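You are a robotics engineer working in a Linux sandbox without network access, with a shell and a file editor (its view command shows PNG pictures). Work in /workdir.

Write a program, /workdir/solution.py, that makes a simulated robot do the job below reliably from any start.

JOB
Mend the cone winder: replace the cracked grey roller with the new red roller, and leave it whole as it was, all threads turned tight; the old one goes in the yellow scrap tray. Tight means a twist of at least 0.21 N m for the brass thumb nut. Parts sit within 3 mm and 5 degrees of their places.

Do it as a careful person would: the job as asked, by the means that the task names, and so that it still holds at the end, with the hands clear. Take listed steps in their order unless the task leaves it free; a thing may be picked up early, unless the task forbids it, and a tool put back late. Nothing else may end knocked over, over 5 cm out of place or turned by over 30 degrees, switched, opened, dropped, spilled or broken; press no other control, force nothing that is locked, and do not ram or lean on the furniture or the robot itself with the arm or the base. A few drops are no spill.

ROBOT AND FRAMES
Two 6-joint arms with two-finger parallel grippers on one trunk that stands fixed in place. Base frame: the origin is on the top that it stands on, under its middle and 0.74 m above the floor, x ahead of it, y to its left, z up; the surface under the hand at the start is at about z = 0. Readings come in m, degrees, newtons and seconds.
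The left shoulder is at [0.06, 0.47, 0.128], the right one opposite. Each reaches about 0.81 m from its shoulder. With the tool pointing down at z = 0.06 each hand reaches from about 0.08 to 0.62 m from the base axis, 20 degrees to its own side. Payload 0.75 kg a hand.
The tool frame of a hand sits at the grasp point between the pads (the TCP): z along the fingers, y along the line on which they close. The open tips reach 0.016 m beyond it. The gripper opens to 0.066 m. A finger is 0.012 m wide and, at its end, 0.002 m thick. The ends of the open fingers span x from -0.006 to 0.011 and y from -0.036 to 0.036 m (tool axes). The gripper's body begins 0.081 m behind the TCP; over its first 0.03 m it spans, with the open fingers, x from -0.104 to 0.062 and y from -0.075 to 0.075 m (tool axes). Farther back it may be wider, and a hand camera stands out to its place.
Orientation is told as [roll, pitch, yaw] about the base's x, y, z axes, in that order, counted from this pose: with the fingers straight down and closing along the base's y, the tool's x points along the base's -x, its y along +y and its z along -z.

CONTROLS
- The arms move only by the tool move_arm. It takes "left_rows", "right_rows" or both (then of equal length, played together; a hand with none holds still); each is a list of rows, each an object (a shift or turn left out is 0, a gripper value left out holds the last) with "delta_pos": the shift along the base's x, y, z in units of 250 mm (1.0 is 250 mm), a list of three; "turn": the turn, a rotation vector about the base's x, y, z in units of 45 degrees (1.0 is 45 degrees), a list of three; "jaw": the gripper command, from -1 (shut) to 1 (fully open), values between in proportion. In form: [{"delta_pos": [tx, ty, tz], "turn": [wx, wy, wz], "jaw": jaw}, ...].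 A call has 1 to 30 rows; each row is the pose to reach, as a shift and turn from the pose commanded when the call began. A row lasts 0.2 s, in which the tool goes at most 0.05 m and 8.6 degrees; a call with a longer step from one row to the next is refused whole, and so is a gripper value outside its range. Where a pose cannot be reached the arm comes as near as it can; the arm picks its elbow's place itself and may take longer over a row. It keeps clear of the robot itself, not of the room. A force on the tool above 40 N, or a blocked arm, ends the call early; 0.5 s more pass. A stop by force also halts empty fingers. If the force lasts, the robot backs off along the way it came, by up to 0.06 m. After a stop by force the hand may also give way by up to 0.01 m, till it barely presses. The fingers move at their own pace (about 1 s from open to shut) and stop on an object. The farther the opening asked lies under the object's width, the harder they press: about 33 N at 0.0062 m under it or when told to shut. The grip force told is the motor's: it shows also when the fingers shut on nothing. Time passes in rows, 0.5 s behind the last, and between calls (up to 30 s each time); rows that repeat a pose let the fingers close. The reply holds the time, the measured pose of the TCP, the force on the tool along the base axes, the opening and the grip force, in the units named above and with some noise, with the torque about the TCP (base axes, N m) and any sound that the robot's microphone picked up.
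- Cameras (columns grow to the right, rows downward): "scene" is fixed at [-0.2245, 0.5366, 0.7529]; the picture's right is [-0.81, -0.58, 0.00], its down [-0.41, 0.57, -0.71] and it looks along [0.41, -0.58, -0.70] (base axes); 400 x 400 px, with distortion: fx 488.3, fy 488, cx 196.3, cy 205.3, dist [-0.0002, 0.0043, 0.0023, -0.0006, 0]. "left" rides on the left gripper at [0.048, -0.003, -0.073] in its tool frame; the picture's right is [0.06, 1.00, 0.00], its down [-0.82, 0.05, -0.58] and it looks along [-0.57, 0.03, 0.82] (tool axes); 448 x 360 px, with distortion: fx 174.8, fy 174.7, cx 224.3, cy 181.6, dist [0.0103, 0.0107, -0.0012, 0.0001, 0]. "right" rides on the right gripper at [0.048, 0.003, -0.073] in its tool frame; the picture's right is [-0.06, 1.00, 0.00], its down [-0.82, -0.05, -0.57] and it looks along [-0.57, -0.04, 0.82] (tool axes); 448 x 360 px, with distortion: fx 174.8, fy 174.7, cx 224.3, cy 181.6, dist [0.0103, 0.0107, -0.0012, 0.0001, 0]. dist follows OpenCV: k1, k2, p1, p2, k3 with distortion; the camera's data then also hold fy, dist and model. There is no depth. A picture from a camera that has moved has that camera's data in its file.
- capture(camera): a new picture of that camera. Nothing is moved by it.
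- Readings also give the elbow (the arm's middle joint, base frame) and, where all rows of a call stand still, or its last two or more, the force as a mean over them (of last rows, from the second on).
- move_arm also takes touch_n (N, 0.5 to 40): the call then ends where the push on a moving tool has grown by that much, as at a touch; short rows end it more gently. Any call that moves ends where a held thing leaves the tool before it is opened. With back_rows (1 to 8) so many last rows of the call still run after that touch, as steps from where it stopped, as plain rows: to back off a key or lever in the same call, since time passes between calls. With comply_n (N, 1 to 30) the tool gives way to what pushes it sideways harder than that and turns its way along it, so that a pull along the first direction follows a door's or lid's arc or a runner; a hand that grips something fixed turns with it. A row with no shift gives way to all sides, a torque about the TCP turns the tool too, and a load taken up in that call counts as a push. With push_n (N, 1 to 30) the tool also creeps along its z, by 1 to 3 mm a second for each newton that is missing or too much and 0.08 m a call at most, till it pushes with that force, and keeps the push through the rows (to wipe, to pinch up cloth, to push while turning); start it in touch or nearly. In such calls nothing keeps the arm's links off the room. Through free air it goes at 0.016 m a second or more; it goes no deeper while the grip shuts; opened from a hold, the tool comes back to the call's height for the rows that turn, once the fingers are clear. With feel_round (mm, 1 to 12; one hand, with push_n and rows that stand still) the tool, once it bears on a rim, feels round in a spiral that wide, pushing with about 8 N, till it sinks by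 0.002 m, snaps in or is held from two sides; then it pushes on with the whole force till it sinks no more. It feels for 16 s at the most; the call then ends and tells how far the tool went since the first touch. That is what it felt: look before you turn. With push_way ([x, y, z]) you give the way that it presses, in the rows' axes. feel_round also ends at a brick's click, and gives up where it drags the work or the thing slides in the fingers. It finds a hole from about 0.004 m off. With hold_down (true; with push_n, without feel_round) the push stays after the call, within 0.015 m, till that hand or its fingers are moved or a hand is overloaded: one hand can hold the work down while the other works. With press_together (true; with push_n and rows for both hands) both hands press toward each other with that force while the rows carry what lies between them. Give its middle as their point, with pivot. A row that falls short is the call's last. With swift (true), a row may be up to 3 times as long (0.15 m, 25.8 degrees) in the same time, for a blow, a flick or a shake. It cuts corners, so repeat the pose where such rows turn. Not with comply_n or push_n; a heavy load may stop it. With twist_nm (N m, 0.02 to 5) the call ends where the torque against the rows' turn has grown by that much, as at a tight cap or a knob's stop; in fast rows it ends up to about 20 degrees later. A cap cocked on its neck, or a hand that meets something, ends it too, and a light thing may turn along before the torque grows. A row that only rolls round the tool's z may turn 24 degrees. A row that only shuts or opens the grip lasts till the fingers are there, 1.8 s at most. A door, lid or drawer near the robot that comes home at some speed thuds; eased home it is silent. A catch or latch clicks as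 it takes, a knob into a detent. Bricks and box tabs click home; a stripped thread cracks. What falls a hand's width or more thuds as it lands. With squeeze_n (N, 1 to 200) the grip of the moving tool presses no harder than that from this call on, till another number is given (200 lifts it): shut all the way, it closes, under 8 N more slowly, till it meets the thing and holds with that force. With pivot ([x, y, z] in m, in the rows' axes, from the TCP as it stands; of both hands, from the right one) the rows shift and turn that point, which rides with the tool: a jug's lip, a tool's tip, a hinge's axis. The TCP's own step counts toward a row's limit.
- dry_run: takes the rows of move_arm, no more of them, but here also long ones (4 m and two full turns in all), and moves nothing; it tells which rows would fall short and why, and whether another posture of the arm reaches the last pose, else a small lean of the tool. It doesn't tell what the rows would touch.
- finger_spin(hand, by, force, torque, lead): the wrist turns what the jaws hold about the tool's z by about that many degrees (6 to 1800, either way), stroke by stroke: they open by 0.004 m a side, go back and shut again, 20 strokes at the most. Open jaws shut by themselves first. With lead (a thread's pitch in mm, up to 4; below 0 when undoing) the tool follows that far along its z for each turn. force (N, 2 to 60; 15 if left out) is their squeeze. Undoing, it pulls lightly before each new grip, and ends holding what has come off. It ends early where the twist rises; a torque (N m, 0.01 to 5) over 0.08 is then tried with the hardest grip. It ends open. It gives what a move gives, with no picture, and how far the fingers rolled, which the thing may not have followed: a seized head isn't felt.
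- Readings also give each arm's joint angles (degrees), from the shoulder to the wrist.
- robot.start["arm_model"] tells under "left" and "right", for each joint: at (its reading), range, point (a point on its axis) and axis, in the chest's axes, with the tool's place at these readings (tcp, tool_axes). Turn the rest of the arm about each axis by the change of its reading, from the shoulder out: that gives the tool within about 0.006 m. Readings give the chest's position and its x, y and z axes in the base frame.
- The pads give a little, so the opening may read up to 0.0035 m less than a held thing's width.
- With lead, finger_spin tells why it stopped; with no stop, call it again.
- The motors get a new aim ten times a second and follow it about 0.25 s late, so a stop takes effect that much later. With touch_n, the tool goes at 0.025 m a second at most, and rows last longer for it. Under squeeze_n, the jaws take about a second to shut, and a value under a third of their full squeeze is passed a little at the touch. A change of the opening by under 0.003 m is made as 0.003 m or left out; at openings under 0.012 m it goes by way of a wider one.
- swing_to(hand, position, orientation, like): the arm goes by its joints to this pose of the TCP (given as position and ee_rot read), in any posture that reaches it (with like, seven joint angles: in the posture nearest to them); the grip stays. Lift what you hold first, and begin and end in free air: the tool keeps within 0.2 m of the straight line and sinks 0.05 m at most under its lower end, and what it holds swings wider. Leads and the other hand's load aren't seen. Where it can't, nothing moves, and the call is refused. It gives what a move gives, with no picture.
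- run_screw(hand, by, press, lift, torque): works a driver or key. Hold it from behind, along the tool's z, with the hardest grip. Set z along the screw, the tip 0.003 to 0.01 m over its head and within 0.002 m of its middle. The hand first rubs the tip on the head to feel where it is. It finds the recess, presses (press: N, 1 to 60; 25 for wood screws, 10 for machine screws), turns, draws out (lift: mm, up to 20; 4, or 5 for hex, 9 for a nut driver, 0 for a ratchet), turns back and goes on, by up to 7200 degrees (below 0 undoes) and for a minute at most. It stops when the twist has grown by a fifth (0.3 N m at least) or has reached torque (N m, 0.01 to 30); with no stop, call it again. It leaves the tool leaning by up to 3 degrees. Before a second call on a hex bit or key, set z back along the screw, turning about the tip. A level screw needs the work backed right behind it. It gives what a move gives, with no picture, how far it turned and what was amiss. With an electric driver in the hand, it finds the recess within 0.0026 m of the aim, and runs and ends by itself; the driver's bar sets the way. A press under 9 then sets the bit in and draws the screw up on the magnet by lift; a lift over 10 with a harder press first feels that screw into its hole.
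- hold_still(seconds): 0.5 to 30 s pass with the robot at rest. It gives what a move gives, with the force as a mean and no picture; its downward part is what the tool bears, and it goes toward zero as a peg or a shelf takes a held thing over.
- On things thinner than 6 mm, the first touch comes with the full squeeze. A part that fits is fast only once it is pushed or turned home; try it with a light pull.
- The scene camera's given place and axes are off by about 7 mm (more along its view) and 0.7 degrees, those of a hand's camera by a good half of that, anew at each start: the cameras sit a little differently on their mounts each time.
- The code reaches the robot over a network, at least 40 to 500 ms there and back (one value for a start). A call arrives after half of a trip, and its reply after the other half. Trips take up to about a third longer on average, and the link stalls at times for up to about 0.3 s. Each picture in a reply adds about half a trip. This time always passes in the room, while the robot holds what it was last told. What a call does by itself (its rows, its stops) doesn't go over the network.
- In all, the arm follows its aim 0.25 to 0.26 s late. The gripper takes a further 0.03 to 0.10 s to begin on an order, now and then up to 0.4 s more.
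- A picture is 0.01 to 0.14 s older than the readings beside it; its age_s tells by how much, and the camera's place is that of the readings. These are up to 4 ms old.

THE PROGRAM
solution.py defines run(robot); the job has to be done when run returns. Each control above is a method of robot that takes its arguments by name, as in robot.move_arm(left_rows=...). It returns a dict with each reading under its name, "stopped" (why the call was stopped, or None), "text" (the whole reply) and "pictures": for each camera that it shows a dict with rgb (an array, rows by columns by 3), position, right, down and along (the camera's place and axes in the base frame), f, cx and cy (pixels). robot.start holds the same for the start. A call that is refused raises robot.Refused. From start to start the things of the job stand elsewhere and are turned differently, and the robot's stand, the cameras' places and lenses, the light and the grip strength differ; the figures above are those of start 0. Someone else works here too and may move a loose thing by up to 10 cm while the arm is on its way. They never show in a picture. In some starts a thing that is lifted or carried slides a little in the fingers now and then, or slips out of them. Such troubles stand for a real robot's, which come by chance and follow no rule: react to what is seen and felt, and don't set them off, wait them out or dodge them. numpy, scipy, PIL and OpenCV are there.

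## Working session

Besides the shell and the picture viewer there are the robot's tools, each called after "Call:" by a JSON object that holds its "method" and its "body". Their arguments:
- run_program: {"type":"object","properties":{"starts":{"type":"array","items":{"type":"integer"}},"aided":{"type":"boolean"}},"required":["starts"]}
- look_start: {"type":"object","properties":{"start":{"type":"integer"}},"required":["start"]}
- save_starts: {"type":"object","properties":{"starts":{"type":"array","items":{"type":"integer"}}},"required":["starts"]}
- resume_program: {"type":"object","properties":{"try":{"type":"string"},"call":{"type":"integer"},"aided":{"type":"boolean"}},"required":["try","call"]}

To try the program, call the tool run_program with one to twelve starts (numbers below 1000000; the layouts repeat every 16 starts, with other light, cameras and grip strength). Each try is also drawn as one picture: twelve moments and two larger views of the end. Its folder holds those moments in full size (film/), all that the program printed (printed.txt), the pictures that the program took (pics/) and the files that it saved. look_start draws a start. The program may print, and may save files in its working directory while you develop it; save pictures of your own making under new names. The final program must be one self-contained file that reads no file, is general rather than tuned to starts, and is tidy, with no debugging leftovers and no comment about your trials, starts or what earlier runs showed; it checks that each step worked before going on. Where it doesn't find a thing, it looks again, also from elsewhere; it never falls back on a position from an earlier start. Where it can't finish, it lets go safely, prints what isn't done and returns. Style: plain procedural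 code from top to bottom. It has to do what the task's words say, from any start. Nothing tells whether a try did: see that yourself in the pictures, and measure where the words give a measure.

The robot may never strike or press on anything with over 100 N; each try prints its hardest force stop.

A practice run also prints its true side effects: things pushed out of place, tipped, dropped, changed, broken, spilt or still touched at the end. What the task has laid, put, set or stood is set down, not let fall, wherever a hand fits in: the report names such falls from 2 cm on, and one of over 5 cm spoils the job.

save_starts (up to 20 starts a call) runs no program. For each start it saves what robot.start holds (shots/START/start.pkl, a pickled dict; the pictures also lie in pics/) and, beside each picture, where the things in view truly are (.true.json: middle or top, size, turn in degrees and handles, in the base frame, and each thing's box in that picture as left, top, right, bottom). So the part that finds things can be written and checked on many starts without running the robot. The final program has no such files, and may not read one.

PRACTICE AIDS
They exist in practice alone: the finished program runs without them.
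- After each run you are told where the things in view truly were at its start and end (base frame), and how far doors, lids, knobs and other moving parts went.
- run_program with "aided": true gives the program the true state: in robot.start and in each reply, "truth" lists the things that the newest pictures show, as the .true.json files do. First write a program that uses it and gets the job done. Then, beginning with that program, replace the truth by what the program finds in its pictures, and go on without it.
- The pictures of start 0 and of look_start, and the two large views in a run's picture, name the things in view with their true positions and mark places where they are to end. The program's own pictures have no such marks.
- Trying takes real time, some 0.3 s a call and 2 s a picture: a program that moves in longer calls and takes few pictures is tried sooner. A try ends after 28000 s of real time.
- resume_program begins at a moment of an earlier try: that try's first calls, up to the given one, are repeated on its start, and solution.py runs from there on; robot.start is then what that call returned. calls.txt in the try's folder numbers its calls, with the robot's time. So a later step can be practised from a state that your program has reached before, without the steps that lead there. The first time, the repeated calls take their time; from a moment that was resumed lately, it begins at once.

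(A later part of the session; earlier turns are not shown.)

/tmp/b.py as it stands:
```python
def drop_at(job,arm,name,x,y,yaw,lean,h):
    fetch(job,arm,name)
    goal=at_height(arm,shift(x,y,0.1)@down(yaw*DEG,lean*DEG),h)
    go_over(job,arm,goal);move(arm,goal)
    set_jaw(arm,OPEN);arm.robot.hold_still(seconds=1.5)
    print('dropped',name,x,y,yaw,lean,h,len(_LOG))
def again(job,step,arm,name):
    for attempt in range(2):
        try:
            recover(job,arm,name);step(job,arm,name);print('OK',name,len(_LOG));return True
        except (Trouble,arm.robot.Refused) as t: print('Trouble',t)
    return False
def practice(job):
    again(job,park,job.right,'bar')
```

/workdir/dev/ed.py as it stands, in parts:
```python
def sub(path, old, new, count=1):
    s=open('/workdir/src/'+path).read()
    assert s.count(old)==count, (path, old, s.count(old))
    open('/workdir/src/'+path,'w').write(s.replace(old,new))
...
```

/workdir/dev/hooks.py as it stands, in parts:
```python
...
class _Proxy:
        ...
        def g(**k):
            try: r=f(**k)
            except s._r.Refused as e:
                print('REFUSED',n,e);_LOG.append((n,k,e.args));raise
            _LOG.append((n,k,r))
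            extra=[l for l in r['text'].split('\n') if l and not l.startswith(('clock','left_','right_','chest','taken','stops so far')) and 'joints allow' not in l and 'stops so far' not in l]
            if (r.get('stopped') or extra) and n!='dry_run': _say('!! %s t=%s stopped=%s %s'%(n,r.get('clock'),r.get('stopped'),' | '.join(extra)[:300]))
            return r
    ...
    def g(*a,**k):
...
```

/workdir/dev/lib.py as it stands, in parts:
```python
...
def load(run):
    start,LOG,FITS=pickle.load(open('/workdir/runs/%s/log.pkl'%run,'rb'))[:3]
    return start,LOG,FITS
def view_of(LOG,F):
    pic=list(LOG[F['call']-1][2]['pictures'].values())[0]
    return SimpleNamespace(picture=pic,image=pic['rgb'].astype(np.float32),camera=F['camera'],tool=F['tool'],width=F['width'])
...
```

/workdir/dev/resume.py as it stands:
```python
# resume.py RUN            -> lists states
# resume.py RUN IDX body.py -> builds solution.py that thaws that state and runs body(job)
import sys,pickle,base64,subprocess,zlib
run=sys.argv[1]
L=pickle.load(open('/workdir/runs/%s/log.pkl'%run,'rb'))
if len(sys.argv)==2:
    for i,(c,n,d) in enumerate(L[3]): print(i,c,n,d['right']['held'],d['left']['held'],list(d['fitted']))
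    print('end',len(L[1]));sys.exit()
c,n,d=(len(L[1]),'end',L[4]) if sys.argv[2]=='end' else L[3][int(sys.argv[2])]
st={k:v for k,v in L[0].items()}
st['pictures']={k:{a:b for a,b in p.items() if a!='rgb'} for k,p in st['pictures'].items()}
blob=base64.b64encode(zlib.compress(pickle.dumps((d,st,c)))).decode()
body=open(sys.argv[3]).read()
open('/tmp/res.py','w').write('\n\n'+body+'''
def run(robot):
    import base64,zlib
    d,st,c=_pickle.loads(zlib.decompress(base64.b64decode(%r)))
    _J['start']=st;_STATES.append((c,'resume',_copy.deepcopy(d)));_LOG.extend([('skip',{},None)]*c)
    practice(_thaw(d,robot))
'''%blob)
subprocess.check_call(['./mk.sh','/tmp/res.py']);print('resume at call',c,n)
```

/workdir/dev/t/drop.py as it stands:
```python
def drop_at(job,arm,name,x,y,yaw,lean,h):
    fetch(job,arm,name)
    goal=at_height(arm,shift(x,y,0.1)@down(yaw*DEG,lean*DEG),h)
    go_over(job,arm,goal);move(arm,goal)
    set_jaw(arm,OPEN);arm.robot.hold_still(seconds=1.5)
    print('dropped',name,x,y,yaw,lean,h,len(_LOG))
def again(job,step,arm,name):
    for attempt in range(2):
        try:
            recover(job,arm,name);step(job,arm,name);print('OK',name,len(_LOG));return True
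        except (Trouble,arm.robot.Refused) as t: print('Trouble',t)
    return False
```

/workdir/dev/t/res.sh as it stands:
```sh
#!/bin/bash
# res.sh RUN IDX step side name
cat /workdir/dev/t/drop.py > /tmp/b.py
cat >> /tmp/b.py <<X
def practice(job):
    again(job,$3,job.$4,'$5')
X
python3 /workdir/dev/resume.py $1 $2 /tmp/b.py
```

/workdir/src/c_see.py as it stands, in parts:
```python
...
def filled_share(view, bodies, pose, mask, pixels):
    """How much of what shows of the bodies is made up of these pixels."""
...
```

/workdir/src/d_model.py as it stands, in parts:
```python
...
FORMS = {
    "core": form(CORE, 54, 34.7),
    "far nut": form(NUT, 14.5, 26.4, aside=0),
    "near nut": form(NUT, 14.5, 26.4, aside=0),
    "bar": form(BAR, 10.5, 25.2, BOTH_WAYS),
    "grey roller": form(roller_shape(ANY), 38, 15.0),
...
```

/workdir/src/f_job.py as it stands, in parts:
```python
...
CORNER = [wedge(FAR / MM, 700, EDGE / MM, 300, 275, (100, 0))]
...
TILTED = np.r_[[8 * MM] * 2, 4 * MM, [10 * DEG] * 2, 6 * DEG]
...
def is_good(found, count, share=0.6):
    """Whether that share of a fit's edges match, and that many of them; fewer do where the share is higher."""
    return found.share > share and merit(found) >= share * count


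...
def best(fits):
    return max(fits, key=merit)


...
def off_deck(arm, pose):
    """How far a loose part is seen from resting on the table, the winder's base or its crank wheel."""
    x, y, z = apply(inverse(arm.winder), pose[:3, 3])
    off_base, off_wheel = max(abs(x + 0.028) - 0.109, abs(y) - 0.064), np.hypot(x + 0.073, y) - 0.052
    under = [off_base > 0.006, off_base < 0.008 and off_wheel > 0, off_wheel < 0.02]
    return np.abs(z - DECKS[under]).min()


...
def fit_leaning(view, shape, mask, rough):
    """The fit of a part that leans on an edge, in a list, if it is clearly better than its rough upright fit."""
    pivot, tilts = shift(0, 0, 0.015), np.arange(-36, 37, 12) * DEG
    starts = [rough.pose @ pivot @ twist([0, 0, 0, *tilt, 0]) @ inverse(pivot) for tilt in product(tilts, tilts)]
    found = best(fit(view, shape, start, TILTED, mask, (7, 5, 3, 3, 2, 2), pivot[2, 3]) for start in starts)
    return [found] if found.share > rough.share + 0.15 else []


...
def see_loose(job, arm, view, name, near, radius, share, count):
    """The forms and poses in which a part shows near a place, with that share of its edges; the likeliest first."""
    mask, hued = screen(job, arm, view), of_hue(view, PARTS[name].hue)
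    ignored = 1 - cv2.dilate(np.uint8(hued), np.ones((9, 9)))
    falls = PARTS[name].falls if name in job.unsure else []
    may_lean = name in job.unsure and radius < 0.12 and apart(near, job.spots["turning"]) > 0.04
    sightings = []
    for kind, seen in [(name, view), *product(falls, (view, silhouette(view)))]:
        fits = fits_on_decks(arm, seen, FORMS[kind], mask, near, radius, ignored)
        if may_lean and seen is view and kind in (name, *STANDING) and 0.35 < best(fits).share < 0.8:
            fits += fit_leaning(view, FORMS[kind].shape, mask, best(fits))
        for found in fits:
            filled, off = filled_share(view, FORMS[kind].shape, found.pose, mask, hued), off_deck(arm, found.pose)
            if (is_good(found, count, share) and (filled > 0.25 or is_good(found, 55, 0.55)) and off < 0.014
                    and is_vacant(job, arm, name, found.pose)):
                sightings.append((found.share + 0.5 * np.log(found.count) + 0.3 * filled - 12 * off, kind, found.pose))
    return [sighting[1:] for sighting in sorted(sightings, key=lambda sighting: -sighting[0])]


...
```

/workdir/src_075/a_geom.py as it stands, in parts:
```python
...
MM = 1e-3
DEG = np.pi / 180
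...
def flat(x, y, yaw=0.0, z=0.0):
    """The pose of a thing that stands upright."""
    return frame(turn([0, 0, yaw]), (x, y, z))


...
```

Call:
{"method": "resume_program", "body": {"try": "runs/079_start95", "call": 603}}

```text
start 95: the program ran to its end; ended at 1299 s after 76 calls; force stops 0; side effects: none; picture: runs/081_start95/film.png
truly, at the start (base frame, m): blue winder base middle [0.185, -0.103, 0.052], turned -96.0 degrees; crank wheel middle [0.19, -0.059, 0.043], turned -96.0 degrees; new red roller middle [0.219, -0.371, 0.03], turned -101.0 degrees; bridge bar middle [0.182, -0.131, 0.044], turned -96.0 degrees; cream winding core middle [0.182, -0.131, 0.099], turned -96.0 degrees; brass thumb nut middle [0.135, -0.126, 0.055], turned -96.0 degrees; brass thumb nut middle [0.228, -0.136, 0.055], turned -96.0 degrees; cracked grey roller middle [0.182, -0.131, 0.042], turned -96.0 degrees; scrap top [0.218, 0.229, 0.004], turned -74.0 degrees; blue towel middle [0.29, 0.466, 0.026], its own corners [[0.234, 0.38, 0.009], [0.267, 0.435, 0.001], [0.325, 0.55, 0.001], [0.23, 0.43, 0.014]], 16% lying open; spares board middle [0.219, -0.371, 0.003], turned -101.0 degrees; yellow scrap tray middle [0.218, 0.229, 0.013], turned -74.0 degrees; cone winder leaflet middle [0.417, -0.103, 0.133], turned -92.0 degrees
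truly, at the end (base frame, m): blue winder base middle [0.185, -0.104, 0.052], turned -96.0 degrees; crank wheel middle [0.189, -0.059, 0.043], turned -96.0 degrees; new red roller middle [0.223, -0.371, 0.03], turned -103.0 degrees; bridge bar middle [0.295, -0.62, 0.004], turned -89.0 degrees; cream winding core middle [0.392, -0.555, 0.043], turned -78.0 degrees; brass thumb nut middle [0.35, -0.48, 0.008], turned 45.0 degrees; brass thumb nut middle [0.294, -0.479, 0.008], turned -114.0 degrees; cracked grey roller middle [0.182, -0.131, 0.042], turned -96.0 degrees; scrap top [0.218, 0.229, 0.004], turned -74.0 degrees; blue towel middle [0.29, 0.466, 0.026], its own corners [[0.234, 0.38, 0.009], [0.267, 0.435, 0.001], [0.325, 0.55, 0.001], [0.23, 0.43, 0.014]], 16% lying open; yellow scrap tray middle [0.218, 0.229, 0.013], turned -74.0 degrees; spares board middle [0.219, -0.371, 0.003], turned -101.0 degrees
OK bar 679
cpu 13.8 calls 679 pics 12
```

```bash
cd /workdir && cut -c1-220 runs/081_start95/trace.txt; dev/t/res.sh 079_start89 68 park right bar
```

```text
 603 recover ['bar']
 604 park ['bar']
 604  take_from_table ['bar']
 604   locate ['bar']
 604    close_in ['bar']
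 607     loose  none, best ['f7 0.33/41 [ 222 -432    1]', 'f5 0.29/33 [ 252 -423    2]']
 610    loose bar on its edge [ 206 -361   -1] 84 f37 0.58/60; bar on its edge [ 206 -360   -2] 83 f38 0.56/58 
 610    close_in ['bar']
 612     loose bar on its edge [ 191 -364    9] 82 f171 0.85/159; bar [ 196 -366   -6] 81 f115 0.74/98 
 613     reach yaw 82 tilt 0
 616     loose bar on its edge [ 191 -364    8] 83 f243 0.88/214; bar on its edge [ 201 -357    1] 84 f248 0.60/149 
 617     reach yaw 83 tilt 0
 619     loose bar on its edge [ 191 -364   10] 83 f310 0.93/267; bar [ 198 -376  -10] 83 f258 0.74/148 
 620     reach yaw 83 tilt 0
 624   slide True [-0.9 -0.7 1.5 | -0.1 0.1 0.1] w 23.9 F [0 1 9] b 1.0 Tz 0.08
 627   settle True [0.0 0.0 0.5 | 0.4 -0.3 0.2]
 629  lay_for_righting ['bar']
 629   set_down ['bar']
 631    carried at 28
 637    slide False [0.1 -0.2 -8.7 | 0.2 -0.2 0.0] w 7.6 F [-3 -1  9] b 4.1 Tz 0.13
 639  take_from_table ['bar']
 639   locate ['bar']
 639    close_in ['bar']
 642     loose bar on its edge [ 297 -625    4] 135 f380 0.99/183; bar [ 298 -637   -1] 1 f325 0.98/138 
 643     reach yaw 135 tilt 0
 646     loose bar [ 298 -637   -3] 1 f429 1.00/128; bar on its edge [ 298 -624    2] 159 f446 0.75/125 
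 647     reach yaw 1 tilt 0
 652     loose bar [ 298 -637   -1] 1 f507 1.00/229; bar [ 298 -637   -1] 1 f508 1.00/229 
 653     reach yaw 1 tilt 0
 657   slide True [1.0 -0.3 -1.0 | -0.1 -0.1 0.3] w 40.9 F [ 0 -1  7] b 0.2 Tz 0.05
 665   settle True [0.1 -0.0 -0.4 | 0.3 0.3 0.0]
 668  grip True f575 0.96/222 [1.1 0.1 0.1 | 0.4 0.0 -0.1]
 668  set_down ['bar']
 670   carried at 28
 676   slide False [-0.4 0.0 -9.6 | 0.1 0.3 -0.0] w 25.2 F [-4  6 13] b 8.9 Tz 0.15
 679  stands f579 0.71/158 [-0.6 0.1 0.6 | 0.2 0.7 -0.2]
resume at call 749 recover
```

Call:
{"method": "resume_program", "body": {"try": "runs/079_start89", "call": 749}}

```text
start 89: the program ran to its end; ended at 2073 s after 168 calls; force stops 0; side effects: none; picture: runs/082_start89/film.png
truly, at the start (base frame, m): blue winder base middle [0.188, 0.035, 0.052], turned -85.0 degrees; crank wheel middle [0.184, 0.08, 0.043], turned -85.0 degrees; new red roller middle [0.108, -0.241, 0.03], turned -69.0 degrees; bridge bar middle [0.19, 0.008, 0.044], turned -85.0 degrees; cream winding core middle [0.19, 0.008, 0.099], turned -85.0 degrees; brass thumb nut middle [0.144, 0.004, 0.055], turned -85.0 degrees; brass thumb nut middle [0.237, 0.012, 0.055], turned -85.0 degrees; cracked grey roller middle [0.19, 0.008, 0.042], turned -85.0 degrees; cone winder leaflet middle [0.43, -0.029, 0.133], turned -104.0 degrees; yellow scrap tray middle [0.141, 0.266, 0.013], turned -65.0 degrees; spares board middle [0.108, -0.241, 0.003], turned -69.0 degrees
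truly, at the end (base frame, m): blue winder base middle [0.187, 0.033, 0.052], turned -85.0 degrees; crank wheel middle [0.183, 0.077, 0.043], turned -85.0 degrees; new red roller middle [0.11, -0.24, 0.03], turned -69.0 degrees; bridge bar middle [0.303, -0.628, 0.004], turned 92.0 degrees; cream winding core middle [0.391, -0.551, 0.043], turned 98.0 degrees; brass thumb nut middle [0.294, -0.477, 0.008], turned 23.0 degrees; cracked grey roller middle [0.189, 0.005, 0.042], turned -83.0 degrees; yellow scrap tray middle [0.141, 0.266, 0.013], turned -65.0 degrees; blue towel middle [0.29, 0.566, 0.026], its own corners [[0.234, 0.48, 0.009], [0.267, 0.535, 0.001], [0.325, 0.65, 0.001], [0.23, 0.53, 0.014]], 16% lying open; cone winder leaflet middle [0.43, -0.029, 0.133], turned -104.0 degrees
 892    XX push_clear: the fingers did not get down beside the bar
Trouble the fingers did not get down beside the bar
 917    XX push_clear: the fingers did not get down beside the bar
Trouble the fingers did not get down beside the bar
cpu 37.2 calls 917 pics 26
```

```bash
cd /workdir && cut -c1-220 runs/082_start89/trace.txt; cat dev/fitpic.py
```

```text
 749 recover ['bar']
 750 park ['bar']
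 750  take_from_table ['bar']
 750   locate ['bar']
 750    close_in ['bar']
 753     loose  none, best ['f1 0.25/40 [ 178 -202    2]', 'f2 0.21/33 [ 174 -191    2]']
 756    loose bar on its edge [ 172 -237    2] 109 f59 0.56/93; bar on its edge [214 -38  13] 57 f43 0.54/38 
 756    close_in ['bar']
 758     loose bar on its edge [ 179 -232    2] 109 f80 0.58/103; bar on its edge [ 179 -232    2] 109 f135 0.57/101 
 759     reach yaw 109 tilt 0
 762     loose bar on its edge [ 176 -225    2] 109 f199 0.59/133; bar on its edge [ 178 -232    2] 109 f251 0.56/133 
 763     reach yaw 109 tilt 0
 765     loose  none, best ['f324 0.69/177 [ 177 -250    1]', 'f317 0.69/179 [ 177 -250    1]']
 765    close_in ['bar']
 768     loose bar on its edge [214 -39  10] 53 f444 0.80/148; bar on its edge [214 -39  10] 53 f445 0.79/147 
 769     reach yaw 53 tilt 30
 772     loose bar on its edge [225 -34   6] 52 f548 0.80/146; bar on its edge [222 -38   5] 52 f547 0.76/149 
 772     no reach
 774     loose bar on its edge [227 -32   4] 52 f700 0.80/140; bar on its edge [230 -29   5] 51 f699 0.76/92 
 774     no reach
 774    close_in ['bar']
 777     loose bar [212 -37  19] 46 f756 0.66/83; bar on its edge [203 -19  14] 52 f805 0.62/70 
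 777     no reach
 779    loose bar on its edge [ 171 -234    2] 109 f920 0.67/107; bar on its edge [216 -36  13] 55 f906 0.57/49 
 781    loose bar [178 -35  13] 90 f945 0.50/24; bar on its edge [205 -55  14] 55 f963 0.40/23 
 783    loose bar on its edge [219 -43  12] 52 f1014 0.72/115; bar on its edge [209 -56  12] 52 f1015 0.64/114 
 783    close_in ['bar']
 785     loose bar on its edge [214 -39  11] 53 f1117 0.86/127; bar on its edge [215 -40  28] 53 f1123 0.78/114 
 786     reach yaw 53 tilt 30
 789     loose bar on its edge [221 -38   6] 52 f1219 0.78/154; bar on its edge [236 -19   8] 52 f1221 0.84/80 
 790     reach yaw 52 tilt 30
 792     loose bar on its edge [226 -33   4] 51 f1323 0.76/107; bar on its edge [225 -35   4] 51 f1322 0.75/108 
 793     reach yaw 51 tilt 40
 798   slide True [-0.2 1.5 2.2 | 0.2 -0.3 0.1] w 23.0 F [ -3 -10   6] b 1.7 Tz -0.34
 801   settle True [-0.3 -0.1 0.1 | 0.3 -0.0 0.3]
 803  lay_for_righting ['bar']
 803   set_down ['bar']
 806    carried at 27
 808    grip True f1355 0.97/58 [5.1 -0.6 0.9 | -0.7 47.7 -0.2]
 812    slide False [-1.0 1.1 -10.6 | 0.3 0.2 0.3] w 7.7 F [-2 11  9] b 3.2 Tz -0.21
 814  take_from_table ['bar']
 814   locate ['bar']
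 814    close_in ['bar']
 818     loose bar on its edge [ 298 -622   -5] -1 f1372 0.91/142; bar on its edge [ 304 -626   -1] -1 f1363 0.61/105 
 819     reach yaw -1 tilt 0
 822     loose bar on its edge [ 304 -627    0] -1 f1485 1.00/243; bar on its edge [ 301 -627    0] -1 f1484 0.94/223 
 823     reach yaw -1 tilt 0
 825     loose bar on its edge [ 304 -628   -1] -1 f1551 1.00/208; bar on its edge [ 304 -628   -2] -1 f1545 1.00/207 
 826     reach yaw -1 tilt 0
 830   slide True [0.1 -0.2 -0.6 | -0.2 -0.0 -0.2] w 22.7 F [ 2 -1  8] b 0.5 Tz 0.01
 830   settle True [0.1 -0.2 -0.6 | -0.2 -0.0 -0.2]
 832  lay_for_righting ['bar']
 832   set_down ['bar']
 834    carried at 29
 840    slide False [0.1 0.3 -7.3 | -0.3 0.1 -0.2] w 7.0 F [-10  10   9] b 8.9 Tz 0.10
 842  take_from_table ['bar']
 842   locate ['bar']
 842    close_in ['bar']
 845     loose bar on its edge [ 301 -621    3] 164 f1616 1.00/193; bar [ 302 -634   -2] 1 f1560 1.00/147 
 846     reach yaw -16 tilt 0
 849     loose bar on its edge [ 301 -621    3] 147 f1632 1.00/169; bar [ 302 -634   -1] 1 f1627 1.00/169 
 870     reach yaw 147 tilt 15
 875     loose bar on its edge [ 301 -621    2] 169 f1650 0.95/104; bar on its edge [ 301 -621    2] -174 f1656 0.84/91 
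 876     reach yaw -11 tilt 0
 879   slide False [-1.0 0.5 -14.1 | 0.1 -0.1 -0.1] w 24.0 F [-2  0 18] b 11.3 Tz 0.01
 884   slide False [-0.0 0.1 -6.3 | 0.3 0.2 0.1] w 14.1 F [-3 -2 39] b 30.8 Tz 0.10
 885   push_clear ['bar', 'bar on its edge']
 892    slide False [0.1 0.1 -29.7 | 0.1 -0.2 0.2] w 0.0 F [ 2 -1 15] b 8.0 Tz 0.06
 892    XX push_clear: the fingers did not get down beside the bar
 892 recover ['bar']
 892 park ['bar']
 892  take_from_table ['bar']
 892   locate ['bar']
 892    close_in ['bar']
 895     loose bar on its edge [ 302 -621    3] 165 f1668 1.00/144; bar [ 303 -634   -2] 1 f1663 1.00/144 
 896     reach yaw -15 tilt 0
 899     loose bar on its edge [ 302 -621    4] 162 f1686 1.00/171; bar [ 302 -634   -1] 1 f1681 1.00/172 
 900     reach yaw -18 tilt 0
 902     loose bar on its edge [ 302 -621    3] 165 f1704 0.99/184; bar [ 302 -634   -1] 1 f1699 1.00/185 
 903     reach yaw -15 tilt 0
 907   slide False [-0.4 0.9 -4.9 | 0.2 0.0 0.1] w 24.0 F [ 1  1 30] b 22.3 Tz 0.17
 910   slide False [-1.6 0.9 -5.2 | 0.2 0.5 -0.0] w 13.4 F [ 3 -2 22] b 13.6 Tz 0.06
 911   push_clear ['bar', 'bar on its edge']
 917    slide False [0.1 0.5 -30.8 | 0.2 -0.0 0.3] w 0.6 F [-3  0 20] b 14.3 Tz 0.00
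 917    XX push_clear: the fingers did not get down beside the bar
# fitpic.py RUN fitidx... : zoomed pictures with matched edges (green good, red bad)
exec(open('/workdir/dev/lib.py').read())
st,LOG,F=load(sys.argv[1]);ps=[]
for k in map(int,sys.argv[2:]):
    f=F[k];im=list(LOG[f['call']-1][2]['pictures'].values())[0]['rgb'][...,::-1]
    c=((f['uv'].min(0)+f['uv'].max(0))/2).astype(int);h=130;x0=int(np.clip(c[0]-90,0,448-180));y0=int(np.clip(c[1]-h,0,360-2*h));S=2.5
    z=cv2.resize(im[y0:y0+2*h,x0:x0+180],None,fx=S,fy=S,interpolation=cv2.INTER_CUBIC)
    for (u,v),m in zip(f['uv'],f['miss']): cv2.circle(z,(int((u-x0+.5)*S),int((v-y0+.5)*S)),1,(0,255,0) if abs(m)<.7 else (0,0,255),-1)
    cv2.putText(z,'f%d %.2f/%d'%(k,f['share'],f['count']),(3,14),0,0.5,(255,0,255));ps.append(z)
cv2.imwrite('/workdir/pics/m.png',np.hstack(ps))
```

```bash
cd /workdir && cat > /tmp/e.py <<'E'
exec(open('dev/ed.py').read())
sub('f_job.py','''    found = best(fit(view, shape, start, TILTED, mask, (7, 5, 3, 3, 2, 2), pivot[2, 3]) for start in starts)
    return [found] if found.share > rough.share + 0.15 else []''','''    found = best(fit(view, shape, start, TILTED, mask, (7, 5, 3, 3, 2, 2), pivot[2, 3]) for start in starts)
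    return [found] if found.share > rough.share + 0.15 and found.pose[2, 2] > np.cos(55 * DEG) else []''')
E
python3 /tmp/e.py
cat > dev/barreg.py <<'E'
exec(open('/workdir/dev/lib.py').read())
import re,os,time
n=0
for run in sorted(os.listdir('runs')):
    if int(run[:3])<int(sys.argv[1]) or not os.path.exists('runs/%s/trace.txt'%run): continue
    T=open('runs/%s/trace.txt'%run).read().split('\n')
    first=[int(l.split()[0]) for l in T if "recover ['bar']" in l]
    if not first: continue
    L=pickle.load(open('runs/%s/log.pkl'%run,'rb'));LOG,F=L[1],L[2];k=0
    for l in T:
        m=re.match(r'\s*(\d+)\s+loose (bar[a-z ]*) \[\s*(-?\d+)\s+(-?\d+)\s+(-?\d+)\] (-?\d+) f\d+ (\S+)',l)
        if not m or int(m[1])<first[0]: continue
        c=int(m[1]);k+=1
        if k>9: break
        d=[s for s in L[3] if s[0]<=c][-1][2];job=SimpleNamespace(**{'tray':[],**d});arm=SimpleNamespace(**{'keep_out':CORNER,**d['right']})
        job.unsure={'bar'}
        fs=[f for f in F if f['call']==c]
        if not fs: continue
        v=view_of(LOG,fs[0]);got=[]
        _f=fit
        def fit(*a,**k):
            r=_f(*a,**k);got.append(r);return r
        s=see_loose(job,arm,v,'bar',flat(int(m[3])*MM,int(m[4])*MM),24*MM,0.5,15)
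        fit=_f
        def tag(k,p):
            f=[g for g in got if g.pose is p][0]
            return '%s %s t%.0f %.2f/%d'%(k[:6],(p[:3,3]*1e3).round().astype(int),np.arccos(p[2,2])/DEG,f.share,f.count)
        other=[x for x in s if x[0]!=s[0][0]][:1]
        print(run,c,'was',m[2][:6],m[7].strip(';'),'|',' ; '.join(tag(*x) for x in s[:1]+other))
E
timeout 570 python3 dev/barreg.py 58
```

```text
058_start26 588 was bar 0.67/98 | bar [ 173 -105    2] t4 0.78/117 ; bar on [ 168 -112    1] t1 0.68/126
058_start26 591 was bar 0.57/65 | bar [ 174 -104    6] t13 0.82/94 ; bar on [ 178 -112    2] t1 0.66/92
058_start26 593 was bar 0.78/92 | bar on [ 171 -113    2] t4 0.74/107 ; bar [ 173 -104   -1] t1 0.75/89
058_start26 595 was bar 0.77/102 | bar on [ 183 -112    2] t5 0.67/118 ; bar [ 173 -104    0] t1 0.66/89
058_start26 599 was bar 0.77/167 | bar [ 142 -105  -11] t0 0.81/224 ; bar on [139 -88  -4] t8 0.72/322
058_start26 607 was bar 0.85/86 | bar [ 174 -103    3] t0 0.85/86
058_start26 609 was bar 0.79/112 | bar on [ 177 -112    2] t5 0.67/116 ; bar [ 174 -103   -2] t1 0.69/95
058_start26 613 was bar 0.80/63 | bar on [ 173 -112    1] t46 1.00/109 ; bar [ 173 -102    5] t1 0.81/65
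058_start26 621 was bar 0.74/110 | bar on [ 169 -112    1] t1 0.68/128 ; bar [ 173 -104   -6] t2 0.73/109
059_start26 588 was bar 0.71/104 | bar on [ 180 -112    2] t1 0.68/127 ; bar [ 173 -104   -7] t1 0.71/104
059_start26 592 was bar 0.66/114 | bar [ 188 -104   -5] t35 0.83/128 ; bar on [161 -89   2] t8 0.60/153
059_start26 598 was bar 0.56/64 | bar [ 173 -104    8] t15 0.85/100 ; bar on [ 170 -113    2] t0 0.71/98
059_start26 600 was bar 0.67/79 | bar on [ 168 -112    2] t4 0.68/98 ; bar [ 173 -104    0] t1 0.67/79
059_start26 604 was bar 0.75/161 | bar [ 165 -103    5] t0 0.73/166 ; bar on [158 -90  12] t5 0.69/262
059_start26 607 was bar 0.72/193 | bar [ 174 -105  -11] t1 0.82/195 ; bar on [ 153 -119   14] t5 0.76/281
059_start26 636 was bar 0.53/41 | bar on [171 -87   6] t42 0.97/92 ; bar [172 -95  10] t50 0.97/66
062_start55 715 was bar 1.00/148 | bar [ 516 -605   -1] t0 1.00/148 ; bar on [ 499 -602   -2] t3 0.69/122
062_start55 718 was bar 0.99/191 | bar [ 516 -604    0] t1 1.00/191 ; bar on [ 533 -610    2] t7 0.62/157
062_start55 721 was bar 0.96/218 | bar [ 516 -605    0] t1 0.96/217 ; bar on [ 498 -617   -9] t4 0.60/121
062_start55 789 was bar 1.00/150 | bar [ 516 -605    0] t1 1.00/150 ; bar on [ 499 -617    1] t2 0.75/137
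062_start55 792 was bar 0.99/186 | bar [ 516 -605    0] t1 0.99/186 ; bar on [ 532 -608    2] t5 0.63/152
062_start55 795 was bar 0.96/219 | bar [ 516 -605    0] t1 0.96/219 ; bar on [ 534 -609    2] t8 0.71/183
065_start58 665 was bar 1.00/129 | bar [ 291 -609   -2] t3 1.00/129 ; bar on [ 298 -616    1] t8 0.73/124
065_start58 669 was bar 1.00/214 | bar [ 291 -609   -1] t0 1.00/214
065_start58 672 was bar 0.99/253 | bar [ 291 -609    0] t0 0.99/253 ; bar on [ 298 -592    2] t5 0.63/196
065_start58 880 was bar 0.99/145 | bar [ 298 -623   -1] t2 0.97/143 ; bar on [ 292 -631    1] t5 0.70/129
065_start58 884 was bar 0.99/213 | bar [ 298 -623   -1] t0 0.99/213 ; bar on [ 285 -640    2] t6 0.67/189
065_start58 887 was bar 1.00/253 | bar [ 298 -623   -1] t0 1.00/253
065_start59 737 was bar 0.63/68 | bar [191 -90  13] t0 0.63/68 ; bar on [ 217 -108   13] t5 0.73/87
065_start59 741 was bar 0.97/193 | bar [192 -93  18] t15 0.97/196 ; bar on [ 212 -106    2] t9 0.63/107
065_start59 744 was bar 0.93/210 | bar [177 -99  17] t0 0.79/253
065_start59 772 was bar 0.96/156 | bar [ 492 -622    5] t1 0.94/154 ; bar on [ 509 -623    2] t4 0.66/128
065_start59 775 was bar 0.90/198 | bar [ 492 -623    6] t1 0.90/199 ; bar on [ 510 -635    2] t6 0.66/183
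065_start59 778 was bar 0.83/217 | bar [ 492 -624    6] t1 0.83/208 ; bar on [ 474 -635    2] t5 0.69/227
065_start59 1031 was bar 0.82/121 | bar [ 301 -624    3] t2 0.99/148 ; bar on [ 295 -631    2] t6 0.69/127
065_start59 1035 was bar 0.99/221 | bar [ 302 -624    3] t1 0.99/221 ; bar on [ 290 -607    2] t4 0.67/188
065_start59 1038 was bar 0.97/249 | bar [ 302 -625    3] t2 0.97/250 ; bar on [ 294 -607    2] t5 0.69/231
065_start60 898 was bar 0.93/131 | bar [ 297 -624   -2] t1 0.91/128 ; bar on [ 303 -632    2] t6 0.81/127
065_start60 902 was bar 1.00/206 | bar [ 298 -624   -1] t0 1.00/206 ; bar on [ 292 -640    2] t6 0.62/171
065_start60 905 was bar 1.00/245 | bar [ 298 -624   -1] t0 1.00/245 ; bar on [ 288 -607    2] t5 0.66/216
065_start60 919 was bar 1.00/165 | bar [ 206 -374   -1] t0 0.99/164 ; bar on [ 188 -376   -2] t2 0.68/143
065_start60 923 was bar 1.00/203 | bar [ 206 -373   -1] t0 1.00/203 ; bar on [ 194 -386    3] t1 0.53/92
065_start60 926 was bar 0.96/235 | bar [ 206 -373   -1] t0 0.96/235 ; bar on [ 193 -383   -1] t12 0.70/230
065_start61 687 was bar 0.94/135 | bar [ 299 -623   -2] t1 0.92/130 ; bar on [ 304 -632    2] t5 0.75/124
065_start61 691 was bar 0.97/202 | bar [ 299 -623   -1] t1 0.97/202 ; bar on [ 287 -606    2] t2 0.65/181
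065_start61 694 was bar 0.96/241 | bar [ 299 -623   -1] t1 0.96/241 ; bar on [ 289 -606    2] t3 0.66/223
065_start62 515 was bar 1.00/130 | bar [ 224 -304    3] t1 1.00/130 ; bar on [ 216 -304    2] t4 0.85/112
065_start62 519 was bar 0.97/194 | bar [ 223 -304    6] t0 0.97/194
065_start62 524 was bar 0.95/212 | bar [ 223 -304    7] t0 0.95/212 ; bar on [ 242 -314    1] t6 0.59/169
065_start62 553 was bar 0.97/147 | bar [ 502 -621    2] t1 0.97/147 ; bar on [ 485 -623    8] t3 0.84/160
065_start62 556 was bar 0.96/190 | bar [ 502 -621    2] t1 0.96/190 ; bar on [ 519 -623    2] t5 0.63/156
065_start62 559 was bar 0.93/217 | bar [ 502 -621    2] t1 0.93/216 ; bar on [ 484 -639   -3] t6 0.77/241
065_start64 740 was bar 1.00/94 | bar [ 177 -134    2] t2 0.99/96 ; bar on [ 169 -129    2] t5 0.89/99
065_start64 742 was bar 0.99/145 | bar [ 176 -133    0] t1 0.99/145 ; bar on [ 185 -137    2] t3 0.79/133
065_start64 746 was bar 0.95/206 | bar [ 176 -134    1] t0 0.95/206 ; bar on [ 168 -118    2] t4 0.65/180
065_start64 751 was bar 0.93/239 | bar [ 177 -134    0] t0 0.93/238 ; bar on [ 167 -119    1] t5 0.66/209
065_start64 776 was bar 0.97/152 | bar [ 501 -620    0] t1 0.97/152 ; bar on [ 484 -608    8] t2 0.72/133
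065_start64 779 was bar 0.92/196 | bar [ 500 -620    0] t1 0.91/194 ; bar on [ 517 -634    2] t6 0.63/182
065_start64 782 was bar 0.91/237 | bar [ 501 -620    0] t1 0.92/239 ; bar on [ 483 -624    2] t5 0.61/200
070_start69 873 was bar 0.99/163 | bar [ 500 -631    2] t1 0.99/163 ; bar on [ 483 -634    2] t2 0.72/155
070_start69 876 was bar 0.92/193 | bar [ 500 -631    2] t1 0.91/192 ; bar on [ 517 -634    2] t8 0.63/169
070_start69 879 was bar 0.93/240 | bar [ 500 -631    2] t1 0.93/238
070_start69 1100 was bar 0.98/164 | bar [ 500 -633    2] t1 0.98/164 ; bar on [ 483 -631    2] t2 0.70/144
070_start69 1104 was bar 0.94/192 | bar [ 500 -633    2] t1 0.93/190 ; bar on [ 518 -647    2] t7 0.63/171
070_start69 1107 was bar 0.93/231 | bar [ 501 -633    2] t1 0.92/230
070_start71 704 was bar 0.99/146 | bar [ 496 -622   -2] t0 0.99/146 ; bar on [ 479 -624   -1] t3 0.71/128
070_start71 707 was bar 0.91/177 | bar [ 496 -621   -2] t0 0.91/177 ; bar on [ 478 -625    2] t4 0.60/152
070_start71 710 was bar 0.84/194 | bar [ 496 -621   -2] t0 0.84/195 ; bar on [ 512 -641    2] t7 0.65/204
070_start71 1473 was bar 0.99/144 | bar [ 497 -621   -2] t0 0.99/144 ; bar on [ 480 -619   -1] t3 0.74/131
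070_start71 1476 was bar 0.95/179 | bar [ 497 -621   -2] t0 0.95/179 ; bar on [ 480 -623   -4] t4 0.74/177
070_start71 1479 was bar 0.84/193 | bar [ 497 -621   -2] t0 0.84/193 ; bar on [ 513 -642    2] t6 0.63/204
070_start71 1664 was bar 0.91/135 | bar [ 497 -621    0] t1 0.91/135 ; bar on [ 479 -619   -2] t3 0.69/121
070_start71 1667 was bar 0.91/173 | bar [ 497 -621   -2] t1 0.91/172
070_start71 1670 was bar 0.82/188 | bar [ 497 -621   -3] t0 0.82/188 ; bar on [ 513 -642    2] t7 0.63/199
070_start74 648 was bar 1.00/129 | bar [ 254 -492   -1] t1 1.00/129 ; bar on [ 244 -489    2] t2 0.66/102
070_start74 650 was bar 0.99/136 | bar [ 255 -491    0] t0 0.99/136 ; bar on [ 263 -495    2] t2 0.72/113
070_start74 654 was bar 0.99/207 | bar [ 254 -491    0] t0 0.99/207
070_start74 657 was bar 0.96/241 | bar [ 254 -491    0] t0 0.96/241 ; bar on [ 236 -484   -9] t6 0.78/241
070_start75 460 was bar 0.77/78 | bar [ 260 -516    8] t8 0.94/96
070_start75 462 was bar 0.82/114 | bar [ 258 -517    5] t2 0.81/113 ; bar on [ 265 -522    0] t4 0.72/118
070_start75 466 was bar 0.92/190 | bar [ 260 -519   12] t9 0.98/206 ; bar on [ 246 -506    1] t5 0.72/185
070_start75 469 was bar 0.95/231 | bar [ 260 -519   12] t9 0.96/234 ; bar on [ 283 -527    3] t5 0.59/141
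070_start75 494 was bar 0.95/147 | bar [ 501 -619    5] t0 0.95/147 ; bar on [ 484 -607   -1] t3 0.73/126
070_start75 497 was bar 0.93/186 | bar [ 501 -619    5] t1 0.92/184 ; bar on [ 518 -631    2] t4 0.64/168
070_start75 500 was bar 0.87/215 | bar [ 501 -619    6] t1 0.87/215 ; bar on [ 518 -634    2] t6 0.64/208
070_start75 650 was bar 0.79/113 | bar [ 299 -623    3] t4 1.00/142 ; bar on [ 304 -630    1] t6 0.69/122
070_start75 654 was bar 1.00/202 | bar [ 300 -623    3] t1 0.99/201 ; bar on [ 288 -640    2] t4 0.65/175
070_start76 722 was bar 0.93/148 | bar [ 496 -625   -1] t1 0.93/148 ; bar on [ 512 -627    2] t4 0.62/126
070_start76 725 was bar 0.75/167 | bar [ 496 -643    2] t0 0.75/152 ; bar on [ 512 -621    1] t7 0.63/174
070_start76 728 was bar 0.79/205 | bar [ 496 -625    0] t1 0.78/202 ; bar on [ 513 -621    1] t9 0.63/214
079_start100 810 was bar 0.48/51 | bar on [ 149 -110   17] t4 0.93/130
079_start100 815 was bar 0.89/112 | bar [ 199 -213    3] t1 0.89/112 ; bar on [ 196 -203    3] t1 0.84/97
079_start100 817 was bar 0.96/133 | bar [ 199 -213    0] t1 0.96/132 ; bar on [ 191 -220    4] t5 0.83/119
079_start100 821 was bar 1.00/201 | bar [ 199 -213    0] t0 1.00/201 ; bar on [ 190 -228    2] t6 0.65/169
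079_start100 824 was bar 1.00/237 | bar [ 199 -213    0] t0 1.00/237 ; bar on [ 184 -227    2] t8 0.65/208
079_start89 756 was bar 0.46/30 | bar on [206 -39  16] t1 0.53/40 ; bar [208 -19  15] t0 0.52/24
079_start89 760 was bar 0.58/68 | bar on [206 -41  14] t3 0.76/155 ; bar [210 -32   5] t1 0.53/75
079_start89 764 was bar 0.61/87 | bar [189 -68   1] t44 0.82/193
079_start89 766 was bar 0.68/203 | bar on [175 -83  20] t40 0.73/227 ; bar [184 -74  21] t22 0.69/205
079_start89 783 was bar 0.52/41 | bar on [211 -32  15] t2 0.70/74 ; bar [207 -31   2] t52 0.76/52
079_start89 785 was bar 0.55/59 | bar on [219 -20   2] t2 0.75/116 ; bar [202 -29  13] t0 0.51/63
079_start89 792 was bar 0.43/35 | bar on [240   1   8] t49 0.54/51
079_start89 794 was bar 0.72/93 | bar [208 -28  18] t49 0.83/102 ; bar on [230  -4  16] t5 0.66/144
079_start89 796 was bar 0.53/25 | bar on [247  27   5] t46 0.64/29 ; bar [218  -2  14] t0 0.52/25
079_start92 624 was bar 0.93/80 | bar [ 210 -366   -3] t0 0.93/80 ; bar on [ 193 -361    1] t18 0.88/92
079_start92 626 was bar 1.00/141 | bar [ 211 -367   -1] t0 1.00/141 ; bar on [ 220 -366    3] t0 0.75/86
079_start92 630 was bar 0.98/195 | bar [ 210 -367   -1] t0 0.98/195
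079_start92 633 was bar 0.96/223 | bar [ 210 -367   -1] t0 0.96/223 ; bar on [ 218 -372    9] t26 0.76/205
079_start92 848 was bar 0.79/105 | bar [ 300 -624   -2] t3 1.00/135 ; bar on [ 306 -633    2] t6 0.80/121
079_start92 852 was bar 0.95/191 | bar [ 300 -624   -1] t1 0.95/191 ; bar on [ 286 -633    2] t2 0.77/112
079_start92 855 was bar 0.97/223 | bar [ 300 -624   -1] t1 0.97/223 ; bar on [ 288 -641    2] t5 0.66/200
079_start93 819 was bar 0.90/149 | bar [ 191 -317    6] t0 0.90/149 ; bar on [ 209 -309    1] t5 0.69/134
079_start93 823 was bar 0.97/200 | bar [ 191 -316    5] t0 0.97/200 ; bar on [ 209 -309    2] t6 0.60/139
079_start93 826 was bar 0.89/223 | bar [ 191 -316    6] t0 0.88/222
079_start94 694 was bar 0.66/60 | bar [ 165 -206   -2] t28 0.95/86
079_start94 696 was bar 0.99/139 | bar [ 165 -208   -1] t1 0.99/139 ; bar on [ 172 -216    3] t5 0.75/123
079_start94 700 was bar 1.00/204 | bar [ 164 -208    1] t1 1.00/204
079_start94 703 was bar 0.99/238 | bar [ 164 -208    0] t1 0.99/236 ; bar on [ 157 -191    2] t6 0.60/182
079_start94 725 was bar 0.92/144 | bar [ 501 -622    1] t1 0.92/144 ; bar on [ 483 -622   -2] t2 0.70/132
079_start94 728 was bar 0.86/179 | bar [ 500 -622    1] t1 0.79/162
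079_start94 731 was bar 0.78/192 | bar [ 500 -621    0] t0 0.78/192 ; bar on [ 483 -639    2] t3 0.63/207
079_start94 1157 was bar 0.91/131 | bar [ 300 -624    1] t2 0.89/128 ; bar on [ 305 -632    2] t5 0.69/122
079_start94 1161 was bar 1.00/206 | bar [ 300 -624    1] t0 1.00/206 ; bar on [ 302 -616    3] t0 0.52/80
079_start95 610 was bar 0.49/20 | bar [ 149 -161   20] t48 0.77/23
079_start95 616 was bar 0.62/81 | bar on [ 210 -367    2] t3 0.65/105 ; bar [ 200 -373   -3] t0 0.60/79
079_start95 618 was bar 0.64/84 | bar on [ 191 -364    9] t40 0.84/149 ; bar [ 199 -367   -7] t0 0.64/84
079_start95 622 was bar 0.90/176 | bar [ 201 -360   -4] t0 0.73/147 ; bar on [ 210 -360   -7] t4 0.58/111
079_start95 625 was bar 0.95/219 | bar [ 202 -361    2] t0 0.81/177 ; bar on [ 214 -357   -8] t6 0.68/195
079_start95 637 was bar 0.74/95 | bar on [ 195 -364    6] t2 0.93/162
079_start95 644 was bar 0.55/60 | bar on [ 195 -365    4] t1 0.97/127 ; bar [ 184 -366   -4] t30 0.74/73
079_start95 646 was bar 0.76/78 | bar on [ 195 -365    3] t1 0.94/126 ; bar [ 184 -367    1] t36 0.74/75
079_start95 650 was bar 0.76/159 | bar on [ 196 -390    2] t6 0.81/272
079_start96 705 was bar 1.00/94 | bar [ 170 -247    1] t1 1.00/94 ; bar on [ 179 -251   -2] t14 0.92/83
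079_start96 707 was bar 1.00/156 | bar [ 171 -249    5] t0 1.00/156
079_start96 711 was bar 0.93/177 | bar [ 171 -249    6] t0 0.93/177 ; bar on [ 189 -245    1] t7 0.70/161
079_start96 714 was bar 0.94/230 | bar [ 171 -249    6] t0 0.94/230 ; bar on [ 189 -265    0] t8 0.59/185
079_start96 741 was bar 1.00/140 | bar [ 130 -253   -1] t0 1.00/140 ; bar on [ 114 -247    2] t2 0.67/113
079_start96 745 was bar 0.94/206 | bar [ 131 -252   -1] t0 0.94/206 ; bar on [ 112 -253    2] t4 0.64/181
079_start96 748 was bar 0.84/227 | bar [ 130 -252    0] t0 0.84/226 ; bar on [ 120 -259   12] t27 0.71/219
079_start96 914 was bar 0.79/118 | bar [ 300 -624    0] t4 1.00/149 ; bar on [ 305 -632    1] t6 0.77/127
079_start96 918 was bar 1.00/219 | bar [ 300 -624    0] t1 1.00/219 ; bar on [ 285 -607    2] t3 0.66/195
079_start97 751 was bar 0.66/61 | bar [ 270 -552   -3] t13 0.95/89 ; bar on [ 266 -546    5] t32 0.92/80
079_start97 753 was bar 0.92/127 | bar [ 271 -553   -3] t1 0.93/128 ; bar on [ 279 -559    2] t5 0.69/113
079_start97 757 was bar 0.99/204 | bar [ 271 -552   -2] t0 0.99/204 ; bar on [ 257 -539    2] t4 0.64/176
079_start97 760 was bar 0.96/235 | bar [ 271 -552   -2] t0 0.96/235 ; bar on [ 246 -543    2] t5 0.69/223
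079_start97 925 was bar 0.74/105 | bar [ 301 -627   -3] t6 1.00/142 ; bar on [ 307 -635    2] t5 0.72/121
079_start97 929 was bar 0.94/197 | bar [ 300 -625   -2] t1 0.94/197 ; bar on [ 287 -616   -1] t5 0.89/198
079_start97 932 was bar 0.94/225 | bar [ 301 -625   -2] t1 0.93/224 ; bar on [ 279 -608    3] t4 0.68/226
079_start99 531 was bar 0.85/77 | bar [ 168 -195    5] t1 0.86/78
079_start99 533 was bar 1.00/151 | bar [ 170 -197   11] t2 1.00/151 ; bar on [ 177 -201    1] t2 0.81/130
079_start99 537 was bar 0.97/208 | bar [ 170 -198   12] t3 0.96/206
079_start99 540 was bar 0.97/239 | bar [ 170 -197   12] t3 0.95/233 ; bar on [ 169 -224   13] t7 0.63/268
079_start99 566 was bar 0.98/151 | bar [ 496 -622    2] t1 0.98/151 ; bar on [ 512 -620    2] t3 0.66/123
079_start99 569 was bar 0.97/207 | bar [ 496 -622    3] t1 0.96/206 ; bar on [ 513 -636    2] t6 0.65/180
079_start99 572 was bar 0.96/250 | bar [ 496 -622    3] t1 0.96/250 ; bar on [ 478 -636    2] t7 0.67/223
079_start99 811 was bar 0.86/125 | bar [ 300 -623    1] t2 0.86/125 ; bar on [ 296 -630   -2] t5 0.75/127
079_start99 815 was bar 1.00/213 | bar [ 300 -623    2] t0 1.00/213 ; bar on [ 304 -633   -2] t7 0.78/168
081_start95 610 was bar on 0.58/60 | bar on [ 203 -354    0] t25 0.91/96
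081_start95 612 was bar on 0.85/159 | bar [ 201 -368   -3] t38 0.74/99 ; bar on [ 202 -351    2] t1 0.60/98
081_start95 616 was bar on 0.88/214 | bar on [ 191 -363    7] t42 0.87/212 ; bar [ 200 -351  -11] t0 0.62/107
081_start95 619 was bar on 0.93/267 | bar [ 197 -379  -10] t1 0.73/148 ; bar on [ 208 -360   -6] t0 0.59/116
081_start95 642 was bar on 0.99/183 | bar [ 298 -637   -1] t1 0.98/138 ; bar on [ 292 -646    2] t3 0.68/120
081_start95 646 was bar 1.00/128 | bar [ 298 -637   -3] t1 1.00/128 ; bar on [ 298 -628    3] t24 0.84/112
081_start95 652 was bar 1.00/229 | bar [ 298 -637   -1] t0 1.00/229 ; bar on [ 296 -655    2] t7 0.65/187
082_start89 756 was bar on 0.56/93 | bar on [ 172 -237    2] t4 0.59/99
082_start89 758 was bar on 0.58/103 | bar on [ 174 -218    2] t5 0.58/96
082_start89 762 was bar on 0.59/133 | bar on [ 179 -233    2] t1 0.56/133
082_start89 768 was bar on 0.80/148 | bar on [214 -39  10] t4 0.79/147 ; bar [207 -33  14] t0 0.52/71
082_start89 772 was bar on 0.80/146 | bar on [225 -34   6] t2 0.81/148 ; bar [217 -29  21] t23 0.67/82
082_start89 774 was bar on 0.80/140 | bar on [227 -32   3] t2 0.78/139
082_start89 777 was bar 0.66/83 | bar on [213 -53  11] t5 0.66/120 ; bar [212 -36  18] t0 0.52/63
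082_start89 779 was bar on 0.67/107 | bar on [ 171 -235    2] t3 0.70/110
082_start89 781 was bar 0.50/24 | bar [178 -35  12] t0 0.53/26
```

```bash
cd /workdir && cat > /tmp/e.py <<'E'
exec(open('dev/ed.py').read())
sub('f_job.py','''        for found in fits:
            filled, off = filled_share(view, FORMS[kind].shape, found.pose, mask, hued), off_deck(arm, found.pose)
            if (is_good(found, count, share) and''','''        least = share + 0.15 * (kind == "bar on its edge")  # any straight edge looks somewhat like that
        for found in fits:
            filled, off = filled_share(view, FORMS[kind].shape, found.pose, mask, hued), off_deck(arm, found.pose)
            if (is_good(found, count, least) and''')
E
python3 /tmp/e.py; dev/t/res.sh 079_start89 68 park right bar
```

```text
resume at call 749 recover
```

Call:
{"method": "resume_program", "body": {"try": "runs/079_start89", "call": 749}}

```text
start 89: the program ran to its end; ended at 1791 s after 39 calls; force stops 0; side effects: none; picture: runs/083_start89/film.png
truly, at the start (base frame, m): blue winder base middle [0.188, 0.035, 0.052], turned -85.0 degrees; crank wheel middle [0.184, 0.08, 0.043], turned -85.0 degrees; new red roller middle [0.108, -0.241, 0.03], turned -69.0 degrees; bridge bar middle [0.19, 0.008, 0.044], turned -85.0 degrees; cream winding core middle [0.19, 0.008, 0.099], turned -85.0 degrees; brass thumb nut middle [0.144, 0.004, 0.055], turned -85.0 degrees; brass thumb nut middle [0.237, 0.012, 0.055], turned -85.0 degrees; cracked grey roller middle [0.19, 0.008, 0.042], turned -85.0 degrees; cone winder leaflet middle [0.43, -0.029, 0.133], turned -104.0 degrees; yellow scrap tray middle [0.141, 0.266, 0.013], turned -65.0 degrees; spares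 board middle [0.108, -0.241, 0.003], turned -69.0 degrees
truly, at the end (base frame, m): blue winder base middle [0.187, 0.033, 0.052], turned -85.0 degrees; crank wheel middle [0.183, 0.077, 0.043], turned -85.0 degrees; new red roller middle [0.11, -0.24, 0.03], turned -69.0 degrees; bridge bar middle [0.195, -0.03, 0.033], turned 153.0 degrees; cracked grey roller middle [0.189, 0.005, 0.042], turned -85.0 degrees; scrap top [0.141, 0.266, 0.004], turned -65.0 degrees; spares board middle [0.11, -0.24, 0.003], turned -69.0 degrees; yellow scrap tray middle [0.141, 0.266, 0.013], turned -65.0 degrees; blue towel middle [0.29, 0.566, 0.026], its own corners [[0.234, 0.48, 0.009], [0.267, 0.535, 0.001], [0.325, 0.65, 0.001], [0.23, 0.53, 0.014]], 16% lying open; cone winder leaflet middle [0.43, -0.029, 0.133], turned -104.0 degrees
REFUSED move_arm row 1 steps farther than a row can; nothing moved
Trouble row 1 steps farther than a row can; nothing moved
REFUSED move_arm row 1 steps farther than a row can; nothing moved
Trouble row 1 steps farther than a row can; nothing moved
cpu 23.8 calls 788 pics 11
```

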